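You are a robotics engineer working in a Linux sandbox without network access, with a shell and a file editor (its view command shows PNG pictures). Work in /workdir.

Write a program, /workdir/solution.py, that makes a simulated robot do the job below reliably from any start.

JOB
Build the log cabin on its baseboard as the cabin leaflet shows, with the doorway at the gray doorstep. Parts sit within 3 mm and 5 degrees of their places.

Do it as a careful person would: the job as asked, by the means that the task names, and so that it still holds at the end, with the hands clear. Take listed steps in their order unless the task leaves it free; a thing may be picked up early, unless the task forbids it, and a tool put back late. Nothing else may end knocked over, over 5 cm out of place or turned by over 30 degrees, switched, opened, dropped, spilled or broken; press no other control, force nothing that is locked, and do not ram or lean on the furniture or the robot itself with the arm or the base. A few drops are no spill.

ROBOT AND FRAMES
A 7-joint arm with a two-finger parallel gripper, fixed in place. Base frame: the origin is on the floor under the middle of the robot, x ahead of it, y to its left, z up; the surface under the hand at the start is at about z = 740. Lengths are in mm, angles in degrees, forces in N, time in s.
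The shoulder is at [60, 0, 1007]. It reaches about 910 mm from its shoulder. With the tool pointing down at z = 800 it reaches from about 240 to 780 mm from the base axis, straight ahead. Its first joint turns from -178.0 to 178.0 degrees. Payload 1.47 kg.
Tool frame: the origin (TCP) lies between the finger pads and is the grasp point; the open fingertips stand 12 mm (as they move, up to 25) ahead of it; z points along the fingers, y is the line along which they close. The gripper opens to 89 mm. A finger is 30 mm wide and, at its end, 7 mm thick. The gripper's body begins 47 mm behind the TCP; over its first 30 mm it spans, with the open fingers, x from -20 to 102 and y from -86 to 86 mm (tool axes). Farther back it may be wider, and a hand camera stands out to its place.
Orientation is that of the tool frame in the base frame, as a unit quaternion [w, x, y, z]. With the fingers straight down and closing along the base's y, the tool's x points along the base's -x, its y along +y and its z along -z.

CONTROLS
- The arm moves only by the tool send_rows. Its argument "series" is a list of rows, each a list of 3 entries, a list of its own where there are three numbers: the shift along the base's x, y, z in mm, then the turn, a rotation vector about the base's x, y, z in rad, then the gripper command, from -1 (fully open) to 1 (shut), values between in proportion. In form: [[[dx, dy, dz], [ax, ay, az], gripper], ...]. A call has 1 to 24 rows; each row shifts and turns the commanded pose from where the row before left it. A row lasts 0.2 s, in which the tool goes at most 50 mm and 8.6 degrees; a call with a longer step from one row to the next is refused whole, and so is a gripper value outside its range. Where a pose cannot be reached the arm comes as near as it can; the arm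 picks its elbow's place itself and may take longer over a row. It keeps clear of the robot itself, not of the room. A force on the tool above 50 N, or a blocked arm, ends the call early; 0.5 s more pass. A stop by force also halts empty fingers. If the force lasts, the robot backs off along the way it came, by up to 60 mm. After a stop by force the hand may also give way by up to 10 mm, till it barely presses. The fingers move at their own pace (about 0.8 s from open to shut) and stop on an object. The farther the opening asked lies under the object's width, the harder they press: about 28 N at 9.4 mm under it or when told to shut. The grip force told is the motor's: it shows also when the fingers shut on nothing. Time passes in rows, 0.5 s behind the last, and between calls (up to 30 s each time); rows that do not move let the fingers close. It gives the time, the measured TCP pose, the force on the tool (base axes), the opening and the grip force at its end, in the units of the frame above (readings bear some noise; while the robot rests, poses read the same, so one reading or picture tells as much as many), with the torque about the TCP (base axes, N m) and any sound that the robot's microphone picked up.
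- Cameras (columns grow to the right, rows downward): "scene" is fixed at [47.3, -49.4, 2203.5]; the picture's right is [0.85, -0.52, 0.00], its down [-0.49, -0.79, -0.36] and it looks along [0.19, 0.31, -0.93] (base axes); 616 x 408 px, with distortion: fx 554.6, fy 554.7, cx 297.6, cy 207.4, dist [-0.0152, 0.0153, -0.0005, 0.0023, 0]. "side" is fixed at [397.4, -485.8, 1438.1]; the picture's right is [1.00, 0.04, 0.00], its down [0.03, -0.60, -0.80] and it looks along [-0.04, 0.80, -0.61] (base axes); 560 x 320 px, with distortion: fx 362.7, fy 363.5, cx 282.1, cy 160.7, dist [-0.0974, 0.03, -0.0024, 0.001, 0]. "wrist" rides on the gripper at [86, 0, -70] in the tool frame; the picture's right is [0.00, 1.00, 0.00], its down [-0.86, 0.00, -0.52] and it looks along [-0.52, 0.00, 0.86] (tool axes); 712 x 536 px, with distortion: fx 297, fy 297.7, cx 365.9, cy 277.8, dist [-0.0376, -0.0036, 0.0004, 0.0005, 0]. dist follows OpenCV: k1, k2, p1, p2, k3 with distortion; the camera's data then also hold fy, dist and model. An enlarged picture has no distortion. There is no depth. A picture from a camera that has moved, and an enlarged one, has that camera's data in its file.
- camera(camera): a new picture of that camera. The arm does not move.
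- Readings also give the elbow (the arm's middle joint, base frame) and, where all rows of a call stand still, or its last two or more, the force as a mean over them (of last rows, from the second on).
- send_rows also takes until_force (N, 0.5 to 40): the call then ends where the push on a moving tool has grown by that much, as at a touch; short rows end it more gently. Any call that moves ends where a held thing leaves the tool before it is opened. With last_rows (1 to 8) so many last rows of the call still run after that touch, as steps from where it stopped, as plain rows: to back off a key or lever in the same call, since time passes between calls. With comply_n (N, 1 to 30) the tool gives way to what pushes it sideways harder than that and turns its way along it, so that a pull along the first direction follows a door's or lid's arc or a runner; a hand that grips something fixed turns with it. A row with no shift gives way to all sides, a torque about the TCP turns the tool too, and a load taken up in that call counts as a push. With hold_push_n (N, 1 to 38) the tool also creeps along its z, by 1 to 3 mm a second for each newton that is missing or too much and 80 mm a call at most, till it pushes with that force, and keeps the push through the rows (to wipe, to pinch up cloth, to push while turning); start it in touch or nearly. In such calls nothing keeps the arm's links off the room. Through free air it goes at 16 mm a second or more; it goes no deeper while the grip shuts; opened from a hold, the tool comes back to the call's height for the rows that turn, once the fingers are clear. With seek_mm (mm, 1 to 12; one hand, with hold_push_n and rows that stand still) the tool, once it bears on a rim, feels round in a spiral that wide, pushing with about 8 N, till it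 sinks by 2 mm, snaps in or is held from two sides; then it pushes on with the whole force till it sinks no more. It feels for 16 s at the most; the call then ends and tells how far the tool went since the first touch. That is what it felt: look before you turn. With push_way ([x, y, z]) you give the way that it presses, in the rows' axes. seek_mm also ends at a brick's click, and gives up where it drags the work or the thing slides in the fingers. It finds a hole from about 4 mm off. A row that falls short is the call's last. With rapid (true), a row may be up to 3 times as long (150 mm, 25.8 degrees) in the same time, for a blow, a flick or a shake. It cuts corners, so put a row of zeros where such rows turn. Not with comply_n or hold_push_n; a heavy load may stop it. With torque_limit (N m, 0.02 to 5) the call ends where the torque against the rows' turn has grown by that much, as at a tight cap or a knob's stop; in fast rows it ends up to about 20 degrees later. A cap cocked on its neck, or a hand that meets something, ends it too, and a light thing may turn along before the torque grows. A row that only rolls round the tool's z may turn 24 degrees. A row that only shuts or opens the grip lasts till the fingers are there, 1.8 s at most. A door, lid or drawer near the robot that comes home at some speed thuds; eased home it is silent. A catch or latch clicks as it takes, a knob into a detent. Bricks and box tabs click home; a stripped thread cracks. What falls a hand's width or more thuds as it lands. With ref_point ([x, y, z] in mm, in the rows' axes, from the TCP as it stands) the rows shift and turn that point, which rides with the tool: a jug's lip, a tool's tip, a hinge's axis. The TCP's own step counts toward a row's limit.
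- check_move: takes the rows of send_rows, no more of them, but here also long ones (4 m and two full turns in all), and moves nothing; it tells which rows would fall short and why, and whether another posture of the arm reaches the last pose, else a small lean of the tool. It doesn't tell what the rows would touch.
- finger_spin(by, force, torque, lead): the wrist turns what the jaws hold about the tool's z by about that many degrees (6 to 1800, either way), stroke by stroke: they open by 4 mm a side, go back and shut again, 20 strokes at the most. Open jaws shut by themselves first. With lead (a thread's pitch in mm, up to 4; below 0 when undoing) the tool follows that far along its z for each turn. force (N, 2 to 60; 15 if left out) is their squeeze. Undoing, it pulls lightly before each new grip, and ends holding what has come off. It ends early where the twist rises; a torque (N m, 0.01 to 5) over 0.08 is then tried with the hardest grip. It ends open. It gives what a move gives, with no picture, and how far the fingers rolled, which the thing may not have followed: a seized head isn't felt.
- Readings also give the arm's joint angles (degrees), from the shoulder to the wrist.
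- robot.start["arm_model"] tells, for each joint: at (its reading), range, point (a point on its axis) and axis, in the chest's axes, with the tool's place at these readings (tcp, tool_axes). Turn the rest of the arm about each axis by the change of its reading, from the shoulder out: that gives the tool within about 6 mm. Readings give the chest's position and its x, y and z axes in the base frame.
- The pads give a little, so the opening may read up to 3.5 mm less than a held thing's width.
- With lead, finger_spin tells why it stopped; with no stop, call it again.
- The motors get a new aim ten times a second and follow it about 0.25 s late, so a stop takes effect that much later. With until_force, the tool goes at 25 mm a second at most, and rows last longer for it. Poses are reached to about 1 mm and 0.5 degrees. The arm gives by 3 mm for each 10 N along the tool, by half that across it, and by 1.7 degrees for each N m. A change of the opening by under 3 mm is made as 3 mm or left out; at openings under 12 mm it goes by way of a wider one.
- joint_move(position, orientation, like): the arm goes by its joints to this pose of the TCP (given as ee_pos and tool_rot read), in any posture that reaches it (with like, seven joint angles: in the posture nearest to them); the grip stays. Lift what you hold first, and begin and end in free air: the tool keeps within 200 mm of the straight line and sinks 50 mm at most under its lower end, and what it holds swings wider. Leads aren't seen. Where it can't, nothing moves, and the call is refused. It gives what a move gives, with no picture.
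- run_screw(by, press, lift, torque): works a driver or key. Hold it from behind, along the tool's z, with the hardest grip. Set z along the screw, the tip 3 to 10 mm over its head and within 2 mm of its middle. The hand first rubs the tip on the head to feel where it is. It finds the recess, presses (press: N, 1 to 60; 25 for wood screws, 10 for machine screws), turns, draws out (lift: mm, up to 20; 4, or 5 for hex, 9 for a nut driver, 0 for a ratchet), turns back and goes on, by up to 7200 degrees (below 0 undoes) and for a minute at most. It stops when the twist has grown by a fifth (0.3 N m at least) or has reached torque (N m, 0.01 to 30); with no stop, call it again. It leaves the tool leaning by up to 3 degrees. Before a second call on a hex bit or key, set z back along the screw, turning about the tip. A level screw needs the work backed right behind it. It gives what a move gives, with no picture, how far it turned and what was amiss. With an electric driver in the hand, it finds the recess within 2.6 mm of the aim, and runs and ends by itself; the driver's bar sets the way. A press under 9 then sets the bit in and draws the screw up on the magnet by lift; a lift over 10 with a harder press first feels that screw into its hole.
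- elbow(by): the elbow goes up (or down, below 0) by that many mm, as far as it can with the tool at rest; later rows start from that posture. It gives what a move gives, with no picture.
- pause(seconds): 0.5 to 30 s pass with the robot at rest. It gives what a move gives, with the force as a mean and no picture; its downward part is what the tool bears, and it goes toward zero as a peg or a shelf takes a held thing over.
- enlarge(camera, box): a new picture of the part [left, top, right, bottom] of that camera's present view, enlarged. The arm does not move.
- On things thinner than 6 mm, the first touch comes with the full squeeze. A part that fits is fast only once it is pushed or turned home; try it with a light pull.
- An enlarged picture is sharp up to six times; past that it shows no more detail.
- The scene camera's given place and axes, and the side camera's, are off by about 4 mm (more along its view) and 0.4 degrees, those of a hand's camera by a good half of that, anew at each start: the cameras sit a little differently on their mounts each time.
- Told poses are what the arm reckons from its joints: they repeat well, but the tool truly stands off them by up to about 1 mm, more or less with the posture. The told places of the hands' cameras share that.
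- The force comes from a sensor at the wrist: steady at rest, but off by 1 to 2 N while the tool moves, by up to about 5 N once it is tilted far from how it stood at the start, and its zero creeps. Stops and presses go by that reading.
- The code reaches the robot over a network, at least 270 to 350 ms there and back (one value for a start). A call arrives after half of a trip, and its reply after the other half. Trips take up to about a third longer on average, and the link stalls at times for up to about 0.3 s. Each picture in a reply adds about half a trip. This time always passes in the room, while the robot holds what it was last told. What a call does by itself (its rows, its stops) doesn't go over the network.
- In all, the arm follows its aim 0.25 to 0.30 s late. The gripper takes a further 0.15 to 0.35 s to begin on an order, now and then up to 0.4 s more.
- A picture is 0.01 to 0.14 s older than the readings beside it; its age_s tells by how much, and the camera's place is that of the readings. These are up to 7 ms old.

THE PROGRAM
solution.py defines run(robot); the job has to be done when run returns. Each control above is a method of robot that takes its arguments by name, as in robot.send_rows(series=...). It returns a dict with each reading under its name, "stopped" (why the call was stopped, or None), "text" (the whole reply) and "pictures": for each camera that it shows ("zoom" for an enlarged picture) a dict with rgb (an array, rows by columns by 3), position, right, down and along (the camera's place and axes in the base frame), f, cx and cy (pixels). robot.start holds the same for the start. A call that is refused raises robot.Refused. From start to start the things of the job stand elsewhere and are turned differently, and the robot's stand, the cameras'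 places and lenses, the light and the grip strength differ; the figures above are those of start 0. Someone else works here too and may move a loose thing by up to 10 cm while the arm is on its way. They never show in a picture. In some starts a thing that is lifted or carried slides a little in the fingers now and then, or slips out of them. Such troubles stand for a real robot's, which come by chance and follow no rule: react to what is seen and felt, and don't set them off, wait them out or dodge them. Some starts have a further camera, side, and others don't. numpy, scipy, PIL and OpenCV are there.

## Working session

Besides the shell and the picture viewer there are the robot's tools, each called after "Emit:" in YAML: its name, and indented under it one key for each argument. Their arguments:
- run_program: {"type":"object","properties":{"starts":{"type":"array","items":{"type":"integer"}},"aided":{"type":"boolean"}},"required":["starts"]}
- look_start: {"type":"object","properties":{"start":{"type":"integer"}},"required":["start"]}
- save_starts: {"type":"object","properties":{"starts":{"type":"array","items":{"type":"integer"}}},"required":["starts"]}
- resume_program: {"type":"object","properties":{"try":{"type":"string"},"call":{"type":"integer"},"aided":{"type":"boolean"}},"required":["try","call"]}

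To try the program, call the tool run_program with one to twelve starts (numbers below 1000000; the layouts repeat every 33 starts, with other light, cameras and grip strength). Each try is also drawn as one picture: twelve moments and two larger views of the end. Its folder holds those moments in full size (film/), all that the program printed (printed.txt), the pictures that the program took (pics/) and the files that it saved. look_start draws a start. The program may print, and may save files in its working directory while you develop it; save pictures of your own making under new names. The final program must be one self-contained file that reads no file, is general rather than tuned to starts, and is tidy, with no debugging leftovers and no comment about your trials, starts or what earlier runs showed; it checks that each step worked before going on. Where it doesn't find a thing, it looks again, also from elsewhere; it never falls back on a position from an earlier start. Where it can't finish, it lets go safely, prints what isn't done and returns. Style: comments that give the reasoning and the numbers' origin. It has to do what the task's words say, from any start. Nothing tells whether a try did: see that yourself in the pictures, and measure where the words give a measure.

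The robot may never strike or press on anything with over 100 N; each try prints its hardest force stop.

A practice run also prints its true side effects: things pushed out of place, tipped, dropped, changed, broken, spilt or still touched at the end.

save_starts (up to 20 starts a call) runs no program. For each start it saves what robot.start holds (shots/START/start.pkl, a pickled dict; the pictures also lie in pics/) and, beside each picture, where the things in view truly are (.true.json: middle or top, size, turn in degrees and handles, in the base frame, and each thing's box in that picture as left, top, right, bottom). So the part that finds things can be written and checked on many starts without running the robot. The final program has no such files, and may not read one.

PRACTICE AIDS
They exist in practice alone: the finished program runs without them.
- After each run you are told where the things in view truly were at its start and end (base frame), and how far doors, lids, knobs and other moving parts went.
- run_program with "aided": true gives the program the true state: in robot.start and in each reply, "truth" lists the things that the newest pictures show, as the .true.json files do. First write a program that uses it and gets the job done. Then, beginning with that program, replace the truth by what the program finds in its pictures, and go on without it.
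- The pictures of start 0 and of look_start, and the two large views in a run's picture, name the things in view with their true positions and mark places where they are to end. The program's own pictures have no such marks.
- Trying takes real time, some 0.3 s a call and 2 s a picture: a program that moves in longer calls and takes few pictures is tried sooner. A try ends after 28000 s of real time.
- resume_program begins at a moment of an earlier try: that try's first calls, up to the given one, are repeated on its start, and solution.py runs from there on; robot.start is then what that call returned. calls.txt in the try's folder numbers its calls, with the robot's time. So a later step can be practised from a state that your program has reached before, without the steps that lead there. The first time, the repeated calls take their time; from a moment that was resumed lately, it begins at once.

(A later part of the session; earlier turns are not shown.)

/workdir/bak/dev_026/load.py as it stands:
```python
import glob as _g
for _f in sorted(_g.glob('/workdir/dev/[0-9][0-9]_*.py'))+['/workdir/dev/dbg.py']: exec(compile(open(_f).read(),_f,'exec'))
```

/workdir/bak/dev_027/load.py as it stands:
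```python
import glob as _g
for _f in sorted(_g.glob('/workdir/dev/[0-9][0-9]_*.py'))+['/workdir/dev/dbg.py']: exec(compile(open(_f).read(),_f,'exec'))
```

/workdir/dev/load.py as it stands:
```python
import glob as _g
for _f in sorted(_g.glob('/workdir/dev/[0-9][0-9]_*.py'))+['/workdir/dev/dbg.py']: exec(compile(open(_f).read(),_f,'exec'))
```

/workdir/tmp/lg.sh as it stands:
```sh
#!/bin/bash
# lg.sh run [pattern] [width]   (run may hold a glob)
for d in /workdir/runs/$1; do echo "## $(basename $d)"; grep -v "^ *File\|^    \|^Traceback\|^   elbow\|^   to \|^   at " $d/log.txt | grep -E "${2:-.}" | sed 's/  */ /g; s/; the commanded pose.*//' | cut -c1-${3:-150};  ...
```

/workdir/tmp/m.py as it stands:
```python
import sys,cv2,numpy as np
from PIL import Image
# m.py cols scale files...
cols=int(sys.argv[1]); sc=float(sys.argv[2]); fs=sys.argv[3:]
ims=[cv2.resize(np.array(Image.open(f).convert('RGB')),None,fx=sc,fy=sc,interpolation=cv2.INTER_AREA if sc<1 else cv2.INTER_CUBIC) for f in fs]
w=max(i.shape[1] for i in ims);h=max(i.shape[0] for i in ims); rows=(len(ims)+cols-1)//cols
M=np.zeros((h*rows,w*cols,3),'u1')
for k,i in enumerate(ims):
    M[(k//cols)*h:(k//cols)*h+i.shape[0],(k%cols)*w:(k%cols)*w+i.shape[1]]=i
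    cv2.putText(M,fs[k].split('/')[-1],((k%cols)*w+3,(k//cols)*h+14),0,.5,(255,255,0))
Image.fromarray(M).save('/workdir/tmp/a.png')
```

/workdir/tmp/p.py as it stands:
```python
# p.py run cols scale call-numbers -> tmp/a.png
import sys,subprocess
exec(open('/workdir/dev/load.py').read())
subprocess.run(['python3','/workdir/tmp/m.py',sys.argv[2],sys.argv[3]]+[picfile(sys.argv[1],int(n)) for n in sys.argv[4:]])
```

```bash
cd /workdir && grep enlarge runs/030_start17/calls.txt | awk '$1>800 && $1<825 || $1>1165 && $1<1200 {print $1}' | tr '\n' ' '; python3 tmp/p.py 030_start17 3 0.7 $(grep enlarge runs/030_start17/calls.txt | awk '$1>803 && $1<825 || $1>1165 && $1<1185 {print $1}'); tmp/lg.sh 030_start17 "." 170 | grep -A8 "^1171" | head -12;  grep -A4 "^1190" runs/030_start17/log.txt | cut -c1-150
```

```text
803 806 809 813 1168 1171 1175 1196 1171 examine door [624.3 -68.1 747.7] yaw 39.0 pitch -0.0 roll 90.0 m 0.42
1180 pick door [624.2 -67.9 747.7] yaw 39.3 pitch 0.0 roll 90.0 m 0.40 hold [25.4 -0. 42.9] lean 30 open 31.5 -> 21.2
1190 put door [224.7 403.3 754.1] yaw 45.2 pitch 0.2 roll 89.9 m 0.40
1190 fetch right doorway log of course 4
 short: from [168. 368.7 885.3 71. -3.5 -17.5] [-77.4, -19.9, 161.2, 109.6, 165.8, -54.3, -157.7] 
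 short: from [192.8 342.8 877.5 68.2 8.4 -6.5] [-98.4, -6.8, 169.8, 122.9, 176.5, -40.4, -174.1] 
 short: from [192.8 342.8 877.4 68.2 8.4 -6.5] [-98.4, -6.8, 169.8, 122.9, 176.5, -40.4, -174.1] 
TROUBLE With 11 parts to go: the arm fell short.
1209 fetch right doorway log of course 4
1190  put door [224.7 403.3 754.1] yaw 45.2 pitch 0.2 roll 89.9 m 0.40
1190 fetch right doorway log of course 4
   elbow 1192 [-77.4, -19.9, 161.2, 109.6, 165.8, -54.3, -157.7] [44.9, 146.0, 1265.9]
   elbow 1193 [-77.4, -19.9, 161.2, 109.6, 165.8, -54.3, -157.7] [45.2, 147.1, 1266.1]
   elbow 1194 [-77.4, -19.9, 161.2, 109.6, 165.8, -54.3, -157.7] [45.2, 147.1, 1266.1]
   short: from [168.  368.7 885.3  71.   -3.5 -17.5] [-77.4, -19.9, 161.2, 109.6, 165.8, -54.3, -157.7] 
```

View /workdir/tmp/a.png

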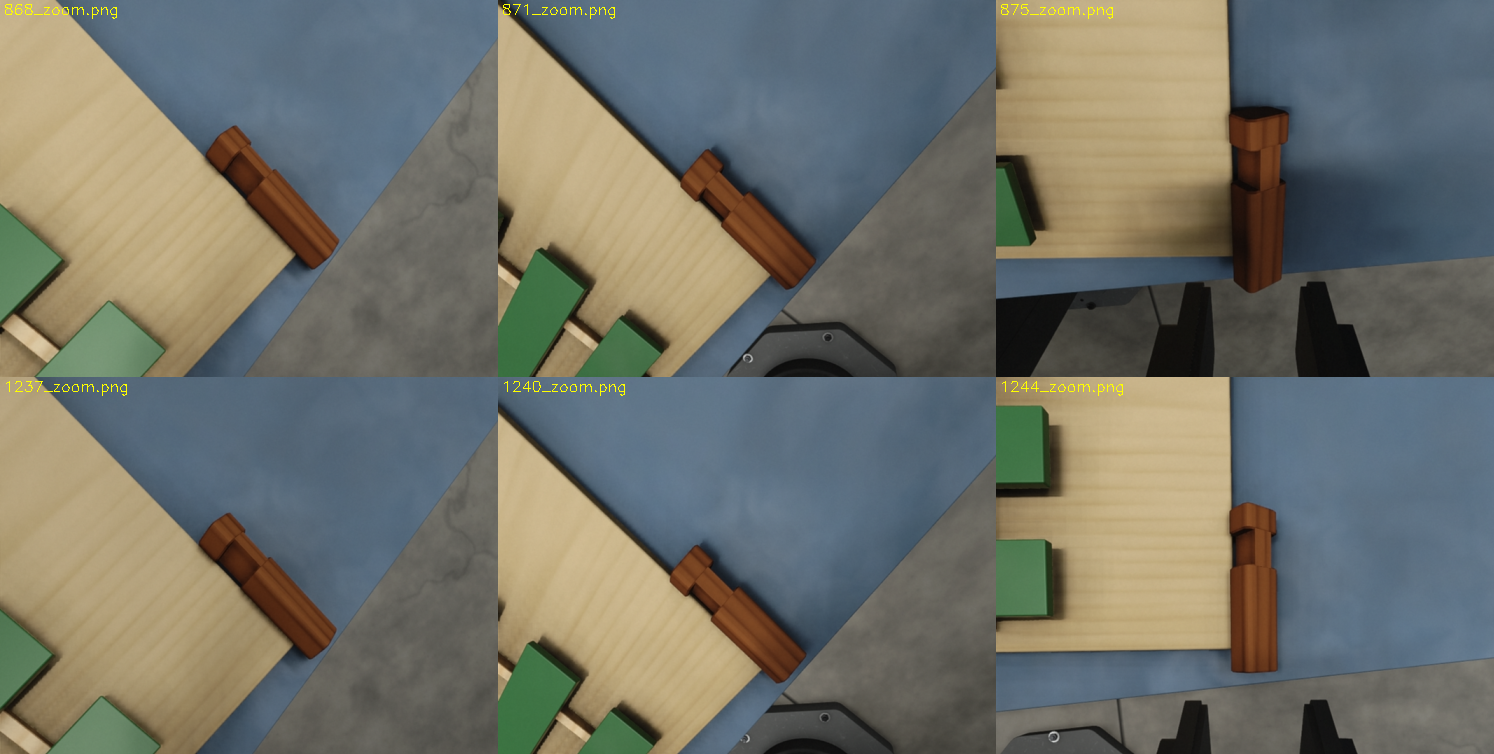

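```bash
cd /workdir && wc -l dev/*.py && cat dev/10_base.py dev/20_shapes.py dev/25_seats.py
```

```text
    86 dev/10_base.py
   181 dev/20_shapes.py
    49 dev/25_seats.py
   248 dev/30_vision.py
   477 dev/35_world.py
   175 dev/40_arm.py
   241 dev/50_scout.py
   216 dev/60_plan.py
   331 dev/70_build.py
    36 dev/dbg.py
    20 dev/e1.py
    34 dev/e2.py
    34 dev/e3.py
    20 dev/e4.py
    19 dev/e5.py
    23 dev/e6.py
    55 dev/e7.py
     2 dev/load.py
    46 dev/xlib.py
   121 dev/zz_debug.py
  2414 total
"""Builds the log cabin of the leaflet on its baseboard.

The hand's camera maps the table, and each part's pose is found by fitting a
model of its edges to pictures. A part that lies on its side is first turned
upright. Just above its seat the held part and the cabin are measured in one
picture, so that the errors of the camera's mount and of the arm cancel. Each
part is looked at again once it is let go. Lengths are in mm, angles in degrees.
"""
import collections
import contextlib
import functools
import itertools
import math

import cv2
import numpy as np
from numpy.linalg import inv
from scipy.ndimage import map_coordinates
from scipy.spatial import ConvexHull
from scipy.spatial.transform import Rotation


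# ---------------------------------------------------------------- geometry

UP = np.array([0.0, 0.0, 1.0])


def unit(v):
    v = np.asarray(v, float)
    return v / np.linalg.norm(v, axis=-1, keepdims=True).clip(1e-12)


def wrap(angle):
    return (angle + 180.0) % 360.0 - 180.0


def heading(v):
    return math.degrees(math.atan2(v[1], v[0]))


def level(angle):
    """The level unit vector with that heading."""
    return np.array([math.cos(math.radians(angle)), math.sin(math.radians(angle)), 0.0])


def shift(x=0.0, y=0.0, z=0.0):
    T = np.eye(4)
    T[:3, 3] = x, y, z
    return T


def turn(x=0.0, y=0.0, z=0.0):
    """The pose for a rotation vector in degrees."""
    T = np.eye(4)
    T[:3, :3] = cv2.Rodrigues(np.radians([x, y, z], dtype=float))[0]
    return T


def frame(axes, origin):
    T = shift(*origin)
    T[:3, :3] = axes
    return T


def carry(T, points):
    return np.asarray(points, float) @ T[:3, :3].T + T[:3, 3]


def twist(T):
    """Shift and rotation vector (degrees) of a pose, as six numbers."""
    return np.r_[T[:3, 3], Rotation.from_matrix(T[:3, :3]).as_rotvec(degrees=True)]


def untwist(v):
    return shift(*v[:3]) @ turn(*v[3:])


def blend(a, b, share):
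    """The pose that lies that share of the way from a to b."""
    return a @ untwist(share * twist(inv(a) @ b))


def angle_between(a, b):
    return math.degrees(math.acos(float(np.clip(unit(a) @ unit(b), -1, 1))))


# ---------------------------------------------------------------- the parts
# All sizes were measured in enlarged pictures of the parts. A part's x runs
# along it and its z points up when it stands as in the cabin.

LOG_W, LOG_H = 14.4, 19.5          # section of a log
LOG_ROUND = 3.4                    # radius of the section's corners
CHAMFER = 0.8                      # on the ends and on the notches' shoulders
NOTCH_W, NOTCH_D = 15.8, LOG_H / 4
BAY_X, BAY_Y = 76.0, 38.0          # the walls' middles on the baseboard
BASE_H = 21.2                      # the baseboard's thickness
GABLE_L, GABLE_W, GABLE_H = 134.0, 14.4, 51.2
EAVE_X, EAVE_Z = 58.3, 17.3        # the corner where a gable's slope meets its lip
SLOPE = 30.0
GABLE_WEIGHT = 8.7                 # the middle of its outline's area, over its origin
BOARD_H = 9.0                      # the two boards on which the parts are laid out
RAIL_H = 8.0                       # the rails under the slats
SLAT_L, SLAT_W, SLAT_H = 200.0, 32.6, 6.0


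class Shape:
    """A rigid thing made of convex pieces, each given as (paint, corners)."""

    def __init__(self, pieces):
        self.paints = [paint for paint, _ in pieces]
        self.corners = [np.array(c, float) for _, c in pieces]
        self.points = np.vstack(self.corners)
        self.low, self.high = self.points.min(0), self.points.max(0)
        hulls = [ConvexHull(c) for c in self.corners]
        self.planes = [np.unique(h.equations.round(5), axis=0) for h in hulls]
        # For keeping clear of it, pieces that lie in one row count as one solid.
        lanes = {}
        for paint, corners in zip(self.paints, self.corners):
            lanes.setdefault((paint, round(corners[:, 1].mean())), []).extend(corners)
        self.solids = [np.unique(ConvexHull(c).equations.round(5), axis=0) for c in lanes.values()]
        rows = [row for k, hull in enumerate(hulls) for row in self._edge_samples(k, hull)]
        self.at, self.tangent, self.side_a, self.side_b, self.span, self.piece = (
            np.array(column) for column in zip(*rows))

    def _edge_samples(self, k, hull, step=2.5):
        for face, (corners, neighbours) in enumerate(zip(hull.simplices, hull.neighbors)):
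            for opposite, other in enumerate(neighbours):
                a, b = hull.equations[face, :3], hull.equations[other, :3]
                if other < face or a @ b > 0.9999:
                    continue
                p, q = hull.points[np.delete(corners, opposite)]
                length = np.linalg.norm(q - p)
                count = max(1, round(length / step))
                for point in p + np.outer((np.arange(count) + 0.5) / count, q - p):
                    # Where two pieces of one paint join, the picture shows no edge.
                    if not any((planes[:, :3] @ point + planes[:, 3]).max() < 0.02
                               for j, planes in enumerate(self.planes)
                               if j != k and self.paints[j] == self.paints[k]):
                        yield point, (q - p) / length, a, b, length / count, k


def box(x0, x1, y0, y1, z0, z1):
    return list(itertools.product((x0, x1), (y0, y1), (z0, z1)))


def log_section(inset=0.0):
    arc = np.radians([0, 30, 60, 90])
    return [(sy * (LOG_W / 2 - LOG_ROUND + (LOG_ROUND - inset) * math.cos(a)),
             sz * (LOG_H / 2 - LOG_ROUND + (LOG_ROUND - inset) * math.sin(a)))
            for sy in (-1, 1) for sz in (-1, 1) for a in arc]


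def log_pieces(length, notches, y=0.0, sill=False):
    """A log; a sill is a log's upper half."""
    floor = 0.0 if sill else -LOG_H
    cuts = [-length / 2] + [n + s * NOTCH_W / 2 for n in notches for s in (-1, 1)] + [length / 2]
    pieces = [[(x, y + sy, max(sz, floor))
               for x, inset in ((a, CHAMFER), (a + CHAMFER, 0), (b - CHAMFER, 0), (b, CHAMFER))
               for sy, sz in log_section(inset)] for a, b in zip(cuts[::2], cuts[1::2])]
    pieces += [box(n - NOTCH_W / 2 - CHAMFER, n + NOTCH_W / 2 + CHAMFER, y - LOG_W / 2, y + LOG_W / 2,
                   max(-NOTCH_D, floor), NOTCH_D) for n in notches]
    return [("log", corners) for corners in pieces]


def gable_pieces():
    """The origin lies half a log's height over the foot, as for the logs."""
    inner, outer, end = BAY_Y - NOTCH_W / 2, BAY_Y + NOTCH_W / 2, GABLE_L / 2
    outlines = [[(-EAVE_X, NOTCH_D), (EAVE_X, NOTCH_D), (EAVE_X, EAVE_Z), (0, GABLE_H),
                 (-EAVE_X, EAVE_Z)], [(-inner, 0), (inner, 0), (inner, NOTCH_D), (-inner, NOTCH_D)]]
    for s in (-1, 1):
        lip = [(EAVE_X, 0), (end, 0), (end, 19.4), (61.3, 22.0), (EAVE_X, EAVE_Z)]
        foot = [(outer, 0), (EAVE_X, 0), (EAVE_X, NOTCH_D), (outer, NOTCH_D)]
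        outlines += [[(s * x, z) for x, z in outline] for outline in (lip, foot)]
    return [("gable", [(x, s * GABLE_W / 2, z - LOG_H / 2) for x, z in outline for s in (-1, 1)])
            for outline in outlines]


SHAPES = {
    "long": Shape(log_pieces(190.0, (-BAY_X, BAY_X))),
    "end": Shape(log_pieces(114.0, (-BAY_Y, BAY_Y))),
    "door": Shape(log_pieces(75.0, (18.5,))),        # its notch is at the +x end
    "gable": Shape(gable_pieces()),
    "slat": Shape([("slat", box(-SLAT_L / 2, SLAT_L / 2, -SLAT_W / 2, SLAT_W / 2,
                                -SLAT_H / 2, SLAT_H / 2))]),
    "board": Shape([("board", box(-145, 145, -159.5, 159.5, 0, BOARD_H))]),
    # The baseboard's origin lies between its two sills; the doorstep is toward -y.
    "base": Shape([("base", box(-121.8, 121.8, -91.8, 75.6, -BASE_H, -1.5)
                    + box(-118.8, 118.8, -88.8, 72.6, -BASE_H, 0)),
                   ("step", box(-21.2, 21.2, -71.2, -48.8, 0, 5.7))]
                  + log_pieces(190.0, (-BAY_X, BAY_X), -BAY_Y, sill=True)
                  + log_pieces(190.0, (-BAY_X, BAY_X), BAY_Y, sill=True)),
}
NAMES = {"long": "long log", "end": "end log", "door": "doorway log", "gable": "gable",
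         "slat": "roof slat"}


class Body:
    """A thing of some kind and its pose in the base frame."""

    def __init__(self, kind, T, shape=None):
        self.kind, self.shape, self.T = kind, shape or SHAPES[kind], T
        self.aloft = False         # in the hand it casts no shadow on its own outline
        self.match = 0.0           # share of its outline that the last fit found in the pictures
        self.seat = None           # its place in the cabin, once it is built in
        self.drift = np.zeros(3)   # how far it was seen off that, in the baseboard's axes

    @property
    def name(self):
        return NAMES[self.kind]

    @property
    def middle(self):
        return carry(self.T, (self.shape.low + self.shape.high) / 2)

    @property
    def points(self):
        return carry(self.T, self.shape.points)

    @property
    def size(self):
        return self.shape.high - self.shape.low

    @property
    def resting(self):
        """The quarter turns about x that bring the body's z nearest to upright."""
        return max((turn(x=angle) for angle in (0, 90, 180, 270)), key=lambda Q: (self.T @ Q)[2, 2])

    @property
    def upright(self):
        return abs(self.resting[2, 2]) > 0.5

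    def near(self, other, gap):
        """A rough test: may the two be within that gap?"""
        spans = np.linalg.norm(self.size) + np.linalg.norm(other.size)
        return np.linalg.norm(self.middle - other.middle) < spans / 2 + gap

    def distance(self, points):
        """How far each point lies outside the body, at the least; below 0 inside."""
        local = carry(inv(self.T), points)
        found = np.maximum(local - self.shape.high, self.shape.low - local).max(-1)
        close = found < 25
        found[close] = np.min([(local[close] @ planes[:, :3].T + planes[:, 3]).max(-1, initial=-99)
                               for planes in self.shape.solids], axis=0)
        return found

    def hits(self, eye, targets, short=0.3):
        """For each target, the piece (or -1) that the sight line meets `short` mm before it."""
        back = inv(self.T)
        eye, targets = carry(back, eye), carry(back, targets)
        rays = targets - eye
        ends = 1 - short / np.linalg.norm(rays, axis=1)
        first, found = ends.copy(), np.full(len(targets), -1)
        with np.errstate(divide="ignore", invalid="ignore"):
            cuts = (np.array([self.shape.low, self.shape.high])[:, None] - eye) / rays
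            near = np.flatnonzero(cuts.min(0).max(1) < np.minimum(cuts.max(0).min(1), ends))
            for k, planes in enumerate(self.shape.planes if len(near) else ()):
                # The pieces are shrunk a little, or an edge would hide itself.
                gap = planes[:, :3] @ eye + planes[:, 3] + 0.08
                rate = rays[near] @ planes[:, :3].T
                cut = -gap / rate
                enter = np.where(rate < 0, cut, 0).max(1)
                leave = np.where(rate >= 0, cut, np.inf).min(1)
                met = (enter < leave) & (enter < first[near])
                first[near[met]], found[near[met]] = enter[met], k
        return found



# ---------------------------------------------------------------- the cabin

HALF_TURNS = [np.eye(4), turn(x=180), turn(z=180), turn(y=180)]
# The turns that leave a part alike.
TWINS = {"long": HALF_TURNS, "end": HALF_TURNS, "slat": HALF_TURNS,
         "door": HALF_TURNS[:2], "gable": HALF_TURNS[::2]}


class Seat:
    """A part's place in the cabin, as a pose in the baseboard's frame."""

    def __init__(self, name, kind, T):
        self.name, self.kind, self.T = name, kind, T
        self.entries = [T]         # the poses in which the part may be let go
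        if kind == "slat":
            # Square to the back slope the hand would be out of reach, and its lower finger would
            # land on the slat below. So a slat is let go less steep than the roof, 2 mm over it
            # and 2.5 mm too far up. It slides down to its stop by itself.
            edge = shift(y=SLAT_W / 2, z=-SLAT_H / 2)
            self.entries = [T @ shift(0, 2.5, 2.0) @ edge @ turn(x=-less) @ inv(edge)
                            for less in (7, 10, 13, 17, 21)]


def leaflet_seats():
    """The cabin leaflet's steps 2 to 10. Each course lies half a log over the one before."""
    seats = []
    for course in range(1, 8):
        z = course * LOG_H / 2
        sides = (("left", -1), ("right", 1))
        if course % 2:
            kind = "end" if course < 7 else "gable"
            parts = [(side, kind, shift(s * BAY_X, 0, z) @ turn(z=90)) for side, s in sides]
        else:
            parts = [("back", "long", shift(0, BAY_Y, z))]
            parts += [("front", "long", shift(0, -BAY_Y, z))] if course == 6 else [
                (side, "door", shift(s * (BAY_X - 18.5), -BAY_Y, z) @ turn(z=90 - s * 90))
                for side, s in sides]
        seats += [Seat(f"{side} {NAMES[kind]} of course {course}", kind, T)
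                  for side, kind, T in parts]
    eave = shift(0, -EAVE_X, 3 * LOG_H + EAVE_Z) @ turn(x=SLOPE)
    return seats + [Seat(f"{row} {side} roof slat", "slat",
                         turn(z=yaw) @ eave @ shift(y=(k + 0.5) * SLAT_W, z=SLAT_H / 2))
                    for k, row in enumerate(("lower", "upper"))
                    for side, yaw in (("back", 180), ("front", 0))]


SEATS = leaflet_seats()
```

```bash
cd /workdir && cat dev/30_vision.py
```

```text
# ---------------------------------------------------------------- pictures

# The hand's camera in the tool frame, as the robot's data give it.
EYE = frame(np.c_[[0, 1, 0], unit([-0.856, 0, -0.517]), unit([-0.517, 0, 0.856])],
            [85.8, 0.0, -70.7])
# Paints as ranges of (ln R/G, ln B/G), which shading hardly changes: from the
# lit to the shaded look, read off pictures that were balanced on the baseboard.
PAINTS = {
    "log": ((0.40, -0.45), (0.70, -0.65)),
    "gable": ((0.26, -0.72), (0.56, -0.88)),
    "slat": ((-0.30, -0.18), (-0.90, -0.62)),
    "base": ((-0.26, -0.57), (-0.36, -0.85)),
    "step": ((-0.03, -0.03), (0.0, 0.0)),
    "board": ((0.06, -0.20), (0.13, -0.36)),
    "table": ((-0.20, 0.14), (-0.45, 0.32)),
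}
TABLE_TINT = np.array([-0.25, 0.18])


def tint(rgb):
    """The 4 grey levels that are added keep the grain of dark pixels small."""
    logs = np.log(np.maximum(rgb, 0) + 4.0)
    return logs[..., [0, 2]] - logs[..., 1:2]


def likeness(paint, tints, spread=0.2):
    a, b = np.array(PAINTS[paint], np.float32)
    along = np.clip((tints - a) @ (b - a) / ((b - a) @ (b - a)), 0, 1)
    return np.exp(-((tints - a - along[..., None] * (b - a)) ** 2).sum(-1) / spread ** 2)


def colour_cast(views):
    """The table is the bluest thing in the room, which tells how a camera shifts all tints."""
    rgb = np.vstack([view.rgb[::3, ::3].reshape(-1, 3) for view in views])
    tints = tint(rgb[(rgb.max(1) > 60) & (rgb.max(1) < 250)])
    blue = tints[:, 1] - tints[:, 0]
    return np.median(tints[blue > np.percentile(blue, 99) - 0.15], axis=0) - TABLE_TINT


def tip_ahead(opening):
    """The fingertips' lead over the TCP: on 55 mm links they swing from 12 (open) to 25 mm."""
    return math.sqrt(55.0 ** 2 - (opening / 2 - 9.0) ** 2) - 30.0


class View:
    """A picture without distortion, and the camera that took it."""

    def __init__(self, picture, opening=None, mount=np.eye(4), cast=np.zeros(2)):
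        self.f, self.centre = picture["f"], np.array([picture["cx"], picture["cy"]])
        rgb = np.asarray(picture["rgb"], np.float32)
        self.known = np.ones(rgb.shape[:2], np.float32)
        if picture.get("dist") is not None:
            told = np.array([[self.f, 0, self.centre[0]], [0, picture["fy"], self.centre[1]],
                             [0, 0, 1]])
            ideal = told.copy()
            ideal[1, 1] = self.f
            rgb, self.known = (cv2.undistort(image, told, np.array(picture["dist"], float),
                                             None, ideal) for image in (rgb, self.known))
        self.rgb = cv2.GaussianBlur(rgb, (0, 0), 0.7)
        axes = Rotation.from_matrix(np.c_[picture["right"], picture["down"], picture["along"]])
        self.told = frame(axes.as_matrix(), picture["position"])
        self.T = self.told @ mount
        self.cast = cast
        self.opening = opening     # None for a fixed camera

    @property
    def eye(self):
        return self.T[:3, 3]

    @property
    def tool(self):
        return self.told @ inv(EYE)

    def project(self, points):
        local = carry(inv(self.T), points)
        depth = local[..., 2].clip(1.0)
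        return self.centre + self.f * local[..., :2] / depth[..., None], depth

    def sees(self, points, margin=4):
        """Which points lie in the picture and aren't behind the fingers."""
        pixels, depth = self.project(points)
        size = np.array(self.rgb.shape[1::-1])
        seen = (depth > 20) & ((pixels > margin) & (pixels < size - 1 - margin)).all(-1)
        if self.opening is not None:
            eye, local = carry(inv(self.tool), self.eye), carry(inv(self.tool), points)
            reach = np.minimum(1, (tip_ahead(self.opening) + 3 - eye[2])
                               / (local[..., 2] - eye[2]).clip(1e-3))
            seen &= eye[0] + reach * (local[..., 0] - eye[0]) > 20
        return seen

    def covered(self, bodies, spare=1.5, paints=tuple(PAINTS)):
        """A mask of the pixels that the bodies' pieces in those paints take up, with mm to spare."""
        mask = np.zeros(self.known.shape, np.uint8)
        for body in bodies:
            for paint, corners in zip(body.shape.paints, body.shape.corners):
                pixels, depth = self.project(carry(body.T, corners))
                if paint in paints and depth.min() > 20:
                    outline = cv2.convexHull(pixels.round().astype(np.int32))
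                    cv2.fillConvexPoly(mask, outline, 1)
                    cv2.polylines(mask, [outline], True, 1, 1 + int(2 * spare * self.f / depth.min()))
        return mask

    def sample(self, pixels, image=None):
        return cv2.remap(self.rgb if image is None else image, pixels.astype(np.float32), None,
                         cv2.INTER_LINEAR, borderMode=cv2.BORDER_REPLICATE)


class Edges:
    """A body's visible edge points in a view, each with the picture's edges across it."""

    def __init__(self, body, view, others, reach):
        shape, R = body.shape, body.T[:3, :3]
        at, a, b = carry(body.T, shape.at), shape.side_a @ R.T, shape.side_b @ R.T
        sight = unit(at - view.eye)
        swap = ((a - b) * sight).sum(1) > 0
        a, b = np.where(swap[:, None], b, a), np.where(swap[:, None], a, b)
        face_a, face_b = -(a * sight).sum(1), -(b * sight).sum(1)
        outline = (face_a > 0) & (face_b <= 0)
        # The light comes from above: a crease shows where its faces rise differently.
        crease = (face_b > 0.15) & ((a * b).sum(1) < 0.75) & (abs(a[:, 2] - b[:, 2]) > 0.4)
        keep = np.flatnonzero((outline | crease) & view.sees(at))
        for other in others:
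            keep = keep[other.hits(view.eye, at[keep]) < 0]
        self.view, self.at, self.span = view, at[keep], shape.span[keep]
        self.count = len(keep)
        if not self.count:
            return
        a, b, sight, outline, face_a = a[keep], b[keep], sight[keep], outline[keep], face_a[keep]
        tangent = shape.tangent[keep] @ R.T
        self.span = self.span * np.linalg.norm(np.cross(tangent, sight), axis=1)
        # `across` is square to the edge and to the sight line, and leads away from face a.
        self.across = unit(np.cross(tangent, sight))
        over_a = np.cross(tangent, a)
        over_a *= -np.sign((over_a * b).sum(1, keepdims=True))
        self.across *= -np.sign((self.across * over_a).sum(1, keepdims=True) + 1e-9)
        paints = np.array(shape.paints)[shape.piece[keep]]
        alike = ~outline
        for other in others:
            behind = other.hits(view.eye, self.at + self.across + 300 * sight)
            alike |= (behind >= 0) & (np.array(other.shape.paints)[behind] == paints)
        brighter = np.where(outline, 0, np.sign(a[:, 2] - b[:, 2]))
        shaded = outline & (a[:, 2] < 0.1) & (face_a > 0.12)
        self._search(reach, paints, alike, brighter, shaded)
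        self.sure = ~alike
        # The foot of a steep face runs into its own shadow, so it is a poor measure.
        self.worth = self.span * np.where(shaded, 1.0 if body.aloft else 0.15, 1.0)

    def _search(self, reach, paints, alike, brighter, shaded):
        view = self.view
        pixels, depth = view.project(self.at)
        self.grain = depth / view.f                              # mm for a pixel
        pitch = max(np.median(self.grain), 0.2)
        way = view.project(self.at + pitch * self.across)[0] - pixels
        n = int(reach / pitch) + 6
        steps = np.arange(-n, n + 1)
        line = pixels[:, None] + steps[None, :, None] * way[:, None]
        aside = way[:, None, ::-1] * [1.5, -1.5]
        rgb = sum(view.sample(line + k * aside) for k in (-1, 0, 1)) / 3
        rise = np.linalg.norm(rgb[:, 2:] - rgb[:, :-2], axis=2)
        before, peak, after = rise[:, 2:-4], rise[:, 3:-3], rise[:, 4:-2]
        self.offsets = pitch * (steps[4:-4] + np.clip(
            0.5 * (after - before) / np.maximum(2 * peak - before - after, 1e-3), -0.5, 0.5))
        inner = (rgb[:, 1:-7] + rgb[:, 2:-6]) / 2
        outer = (rgb[:, 6:-2] + rgb[:, 7:-1]) / 2
        contrast = np.linalg.norm(np.log((inner + 15) / (outer + 15)), axis=2)
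        step_down = (inner - outer).sum(2) > 0
        dark = np.clip((48 - inner.max(2)) / 22, 0, 1)
        like_in, like_out = np.zeros((2,) + peak.shape)
        for paint in set(paints):
            rows = paints == paint
            like_in[rows] = likeness(paint, tint(inner[rows]) - view.cast)
            like_out[rows] = likeness(paint, tint(outer[rows]) - view.cast)
        # An outline has the part's paint inside and another outside. A steep
        # face may be nearly black, and is darker than the ground behind it.
        trust = np.where(shaded[:, None], np.maximum(like_in, dark) * np.where(step_down, 0.2, 1),
                         np.maximum(like_in, 0.25 * dark)) * (1 - 0.9 * like_out)
        order = np.where(brighter[:, None] == 0, 0.3, 0.6 * (step_down == (brighter[:, None] > 0)))
        trust = np.where(alike[:, None], order * np.maximum(like_in, like_out), trust)
        self.weights = (trust * contrast ** 2 / (contrast ** 2 + 0.25 ** 2)
                        * ((peak > before) & (peak >= after) & (peak > 3)))

    def pull(self, moved, width):
        """Mean offset and weight of the picture's edges near points that have `moved` across."""
        width = np.maximum(width, 0.7 * self.grain)[:, None]
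        gaps = self.offsets - moved[:, None]
        near = self.weights * np.exp(-0.5 * (gaps / width) ** 2)
        total = near.sum(1)
        return (near * gaps).sum(1) / (total + 1e-9), total / (total + 0.15)


def fit(bodies, views, slack, others=(), reach=(6, 3, 1.5), about=None, mount_slack=None):
    """Moves the bodies as one until their edges lie on the pictures' edges.

    slack: how far (mm and degrees, in the frame `about`) they are expected to be off.
    With mount_slack the camera's seat on the hand is fitted too, and returned.
    Sets each body's match.
    """
    about = bodies[0].T.copy() if about is None else about
    starts, seats = [b.T for b in bodies], [v.T for v in views]
    everything = list(bodies) + [b for b in others if b not in bodies
                                 and any(b.near(own, 40) for own in bodies)]
    stiffness = np.r_[slack, np.full(6, 1e-6) if mount_slack is None else mount_slack] ** -2.0
    change = np.zeros(12)
    for limit in reach:
        seen = [(b, Edges(b, v, everything, limit)) for b in bodies for v in views]
        seen = [(b, e) for b, e in seen if e.count]
        here = about @ untwist(change[:6])
        slopes = [np.c_[_slopes(e, here), -_slopes(e, e.view.T)] for _, e in seen]
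        step = np.zeros(12)
        for width in limit * np.array([0.6, 0.45, 0.35, 0.25, 0.18, 0.18]):
            normal, side = np.diag(stiffness), -stiffness * (change + step)
            for (_, e), slope in zip(seen, slopes):
                gap, weight = e.pull(slope @ step, width)
                # Neighbouring points err alike: 8 mm of edge count as one measurement.
                weight = weight * e.worth / 8 / (0.15 ** 2 + (0.4 * e.grain) ** 2)
                normal, side = normal + (slope.T * weight) @ slope, side + slope.T @ (weight * gap)
            step += np.linalg.solve(normal, side)
        change += step
        for body, start in zip(bodies, starts):
            body.T = about @ untwist(change[:6]) @ inv(about) @ start
        for view, seat in zip(views, seats):
            view.T = seat @ untwist(change[6:])
    for body in bodies:
        found, total = 0.0, 15.0   # a scrap of outline proves little
        for (owner, e), slope in zip(seen, slopes):
            if owner is body:
                found += (e.pull(slope @ step, 0.4)[1] * e.span)[e.sure].sum()
                total += e.span[e.sure].sum()
        body.match = found / total
    return untwist(change[6:])


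def fit_along(body, views, slack, others, about):
    """Fits a part that may have slid far along itself, which its long edges wouldn't show."""
    start, tries = body.T, []
    for slide in (0, -7, 7, -14, 14, -21, 21, -28, 28):
        body.T = start @ shift(x=slide)
        fit([body], views, slack, others, (5, 2.5, 1.2), about)
        tries.append((body.match - 0.001 * abs(slide), body.T))
    body.match, body.T = max(tries, key=lambda pair: pair[0])


def _slopes(edges, T):
    """How far each point moves across its edge for 1 mm or 1 degree of a twist in frame T."""
    moment = np.radians(np.cross(edges.at - T[:3, 3], edges.across))
    return np.c_[edges.across @ T[:3, :3], moment @ T[:3, :3]]
```

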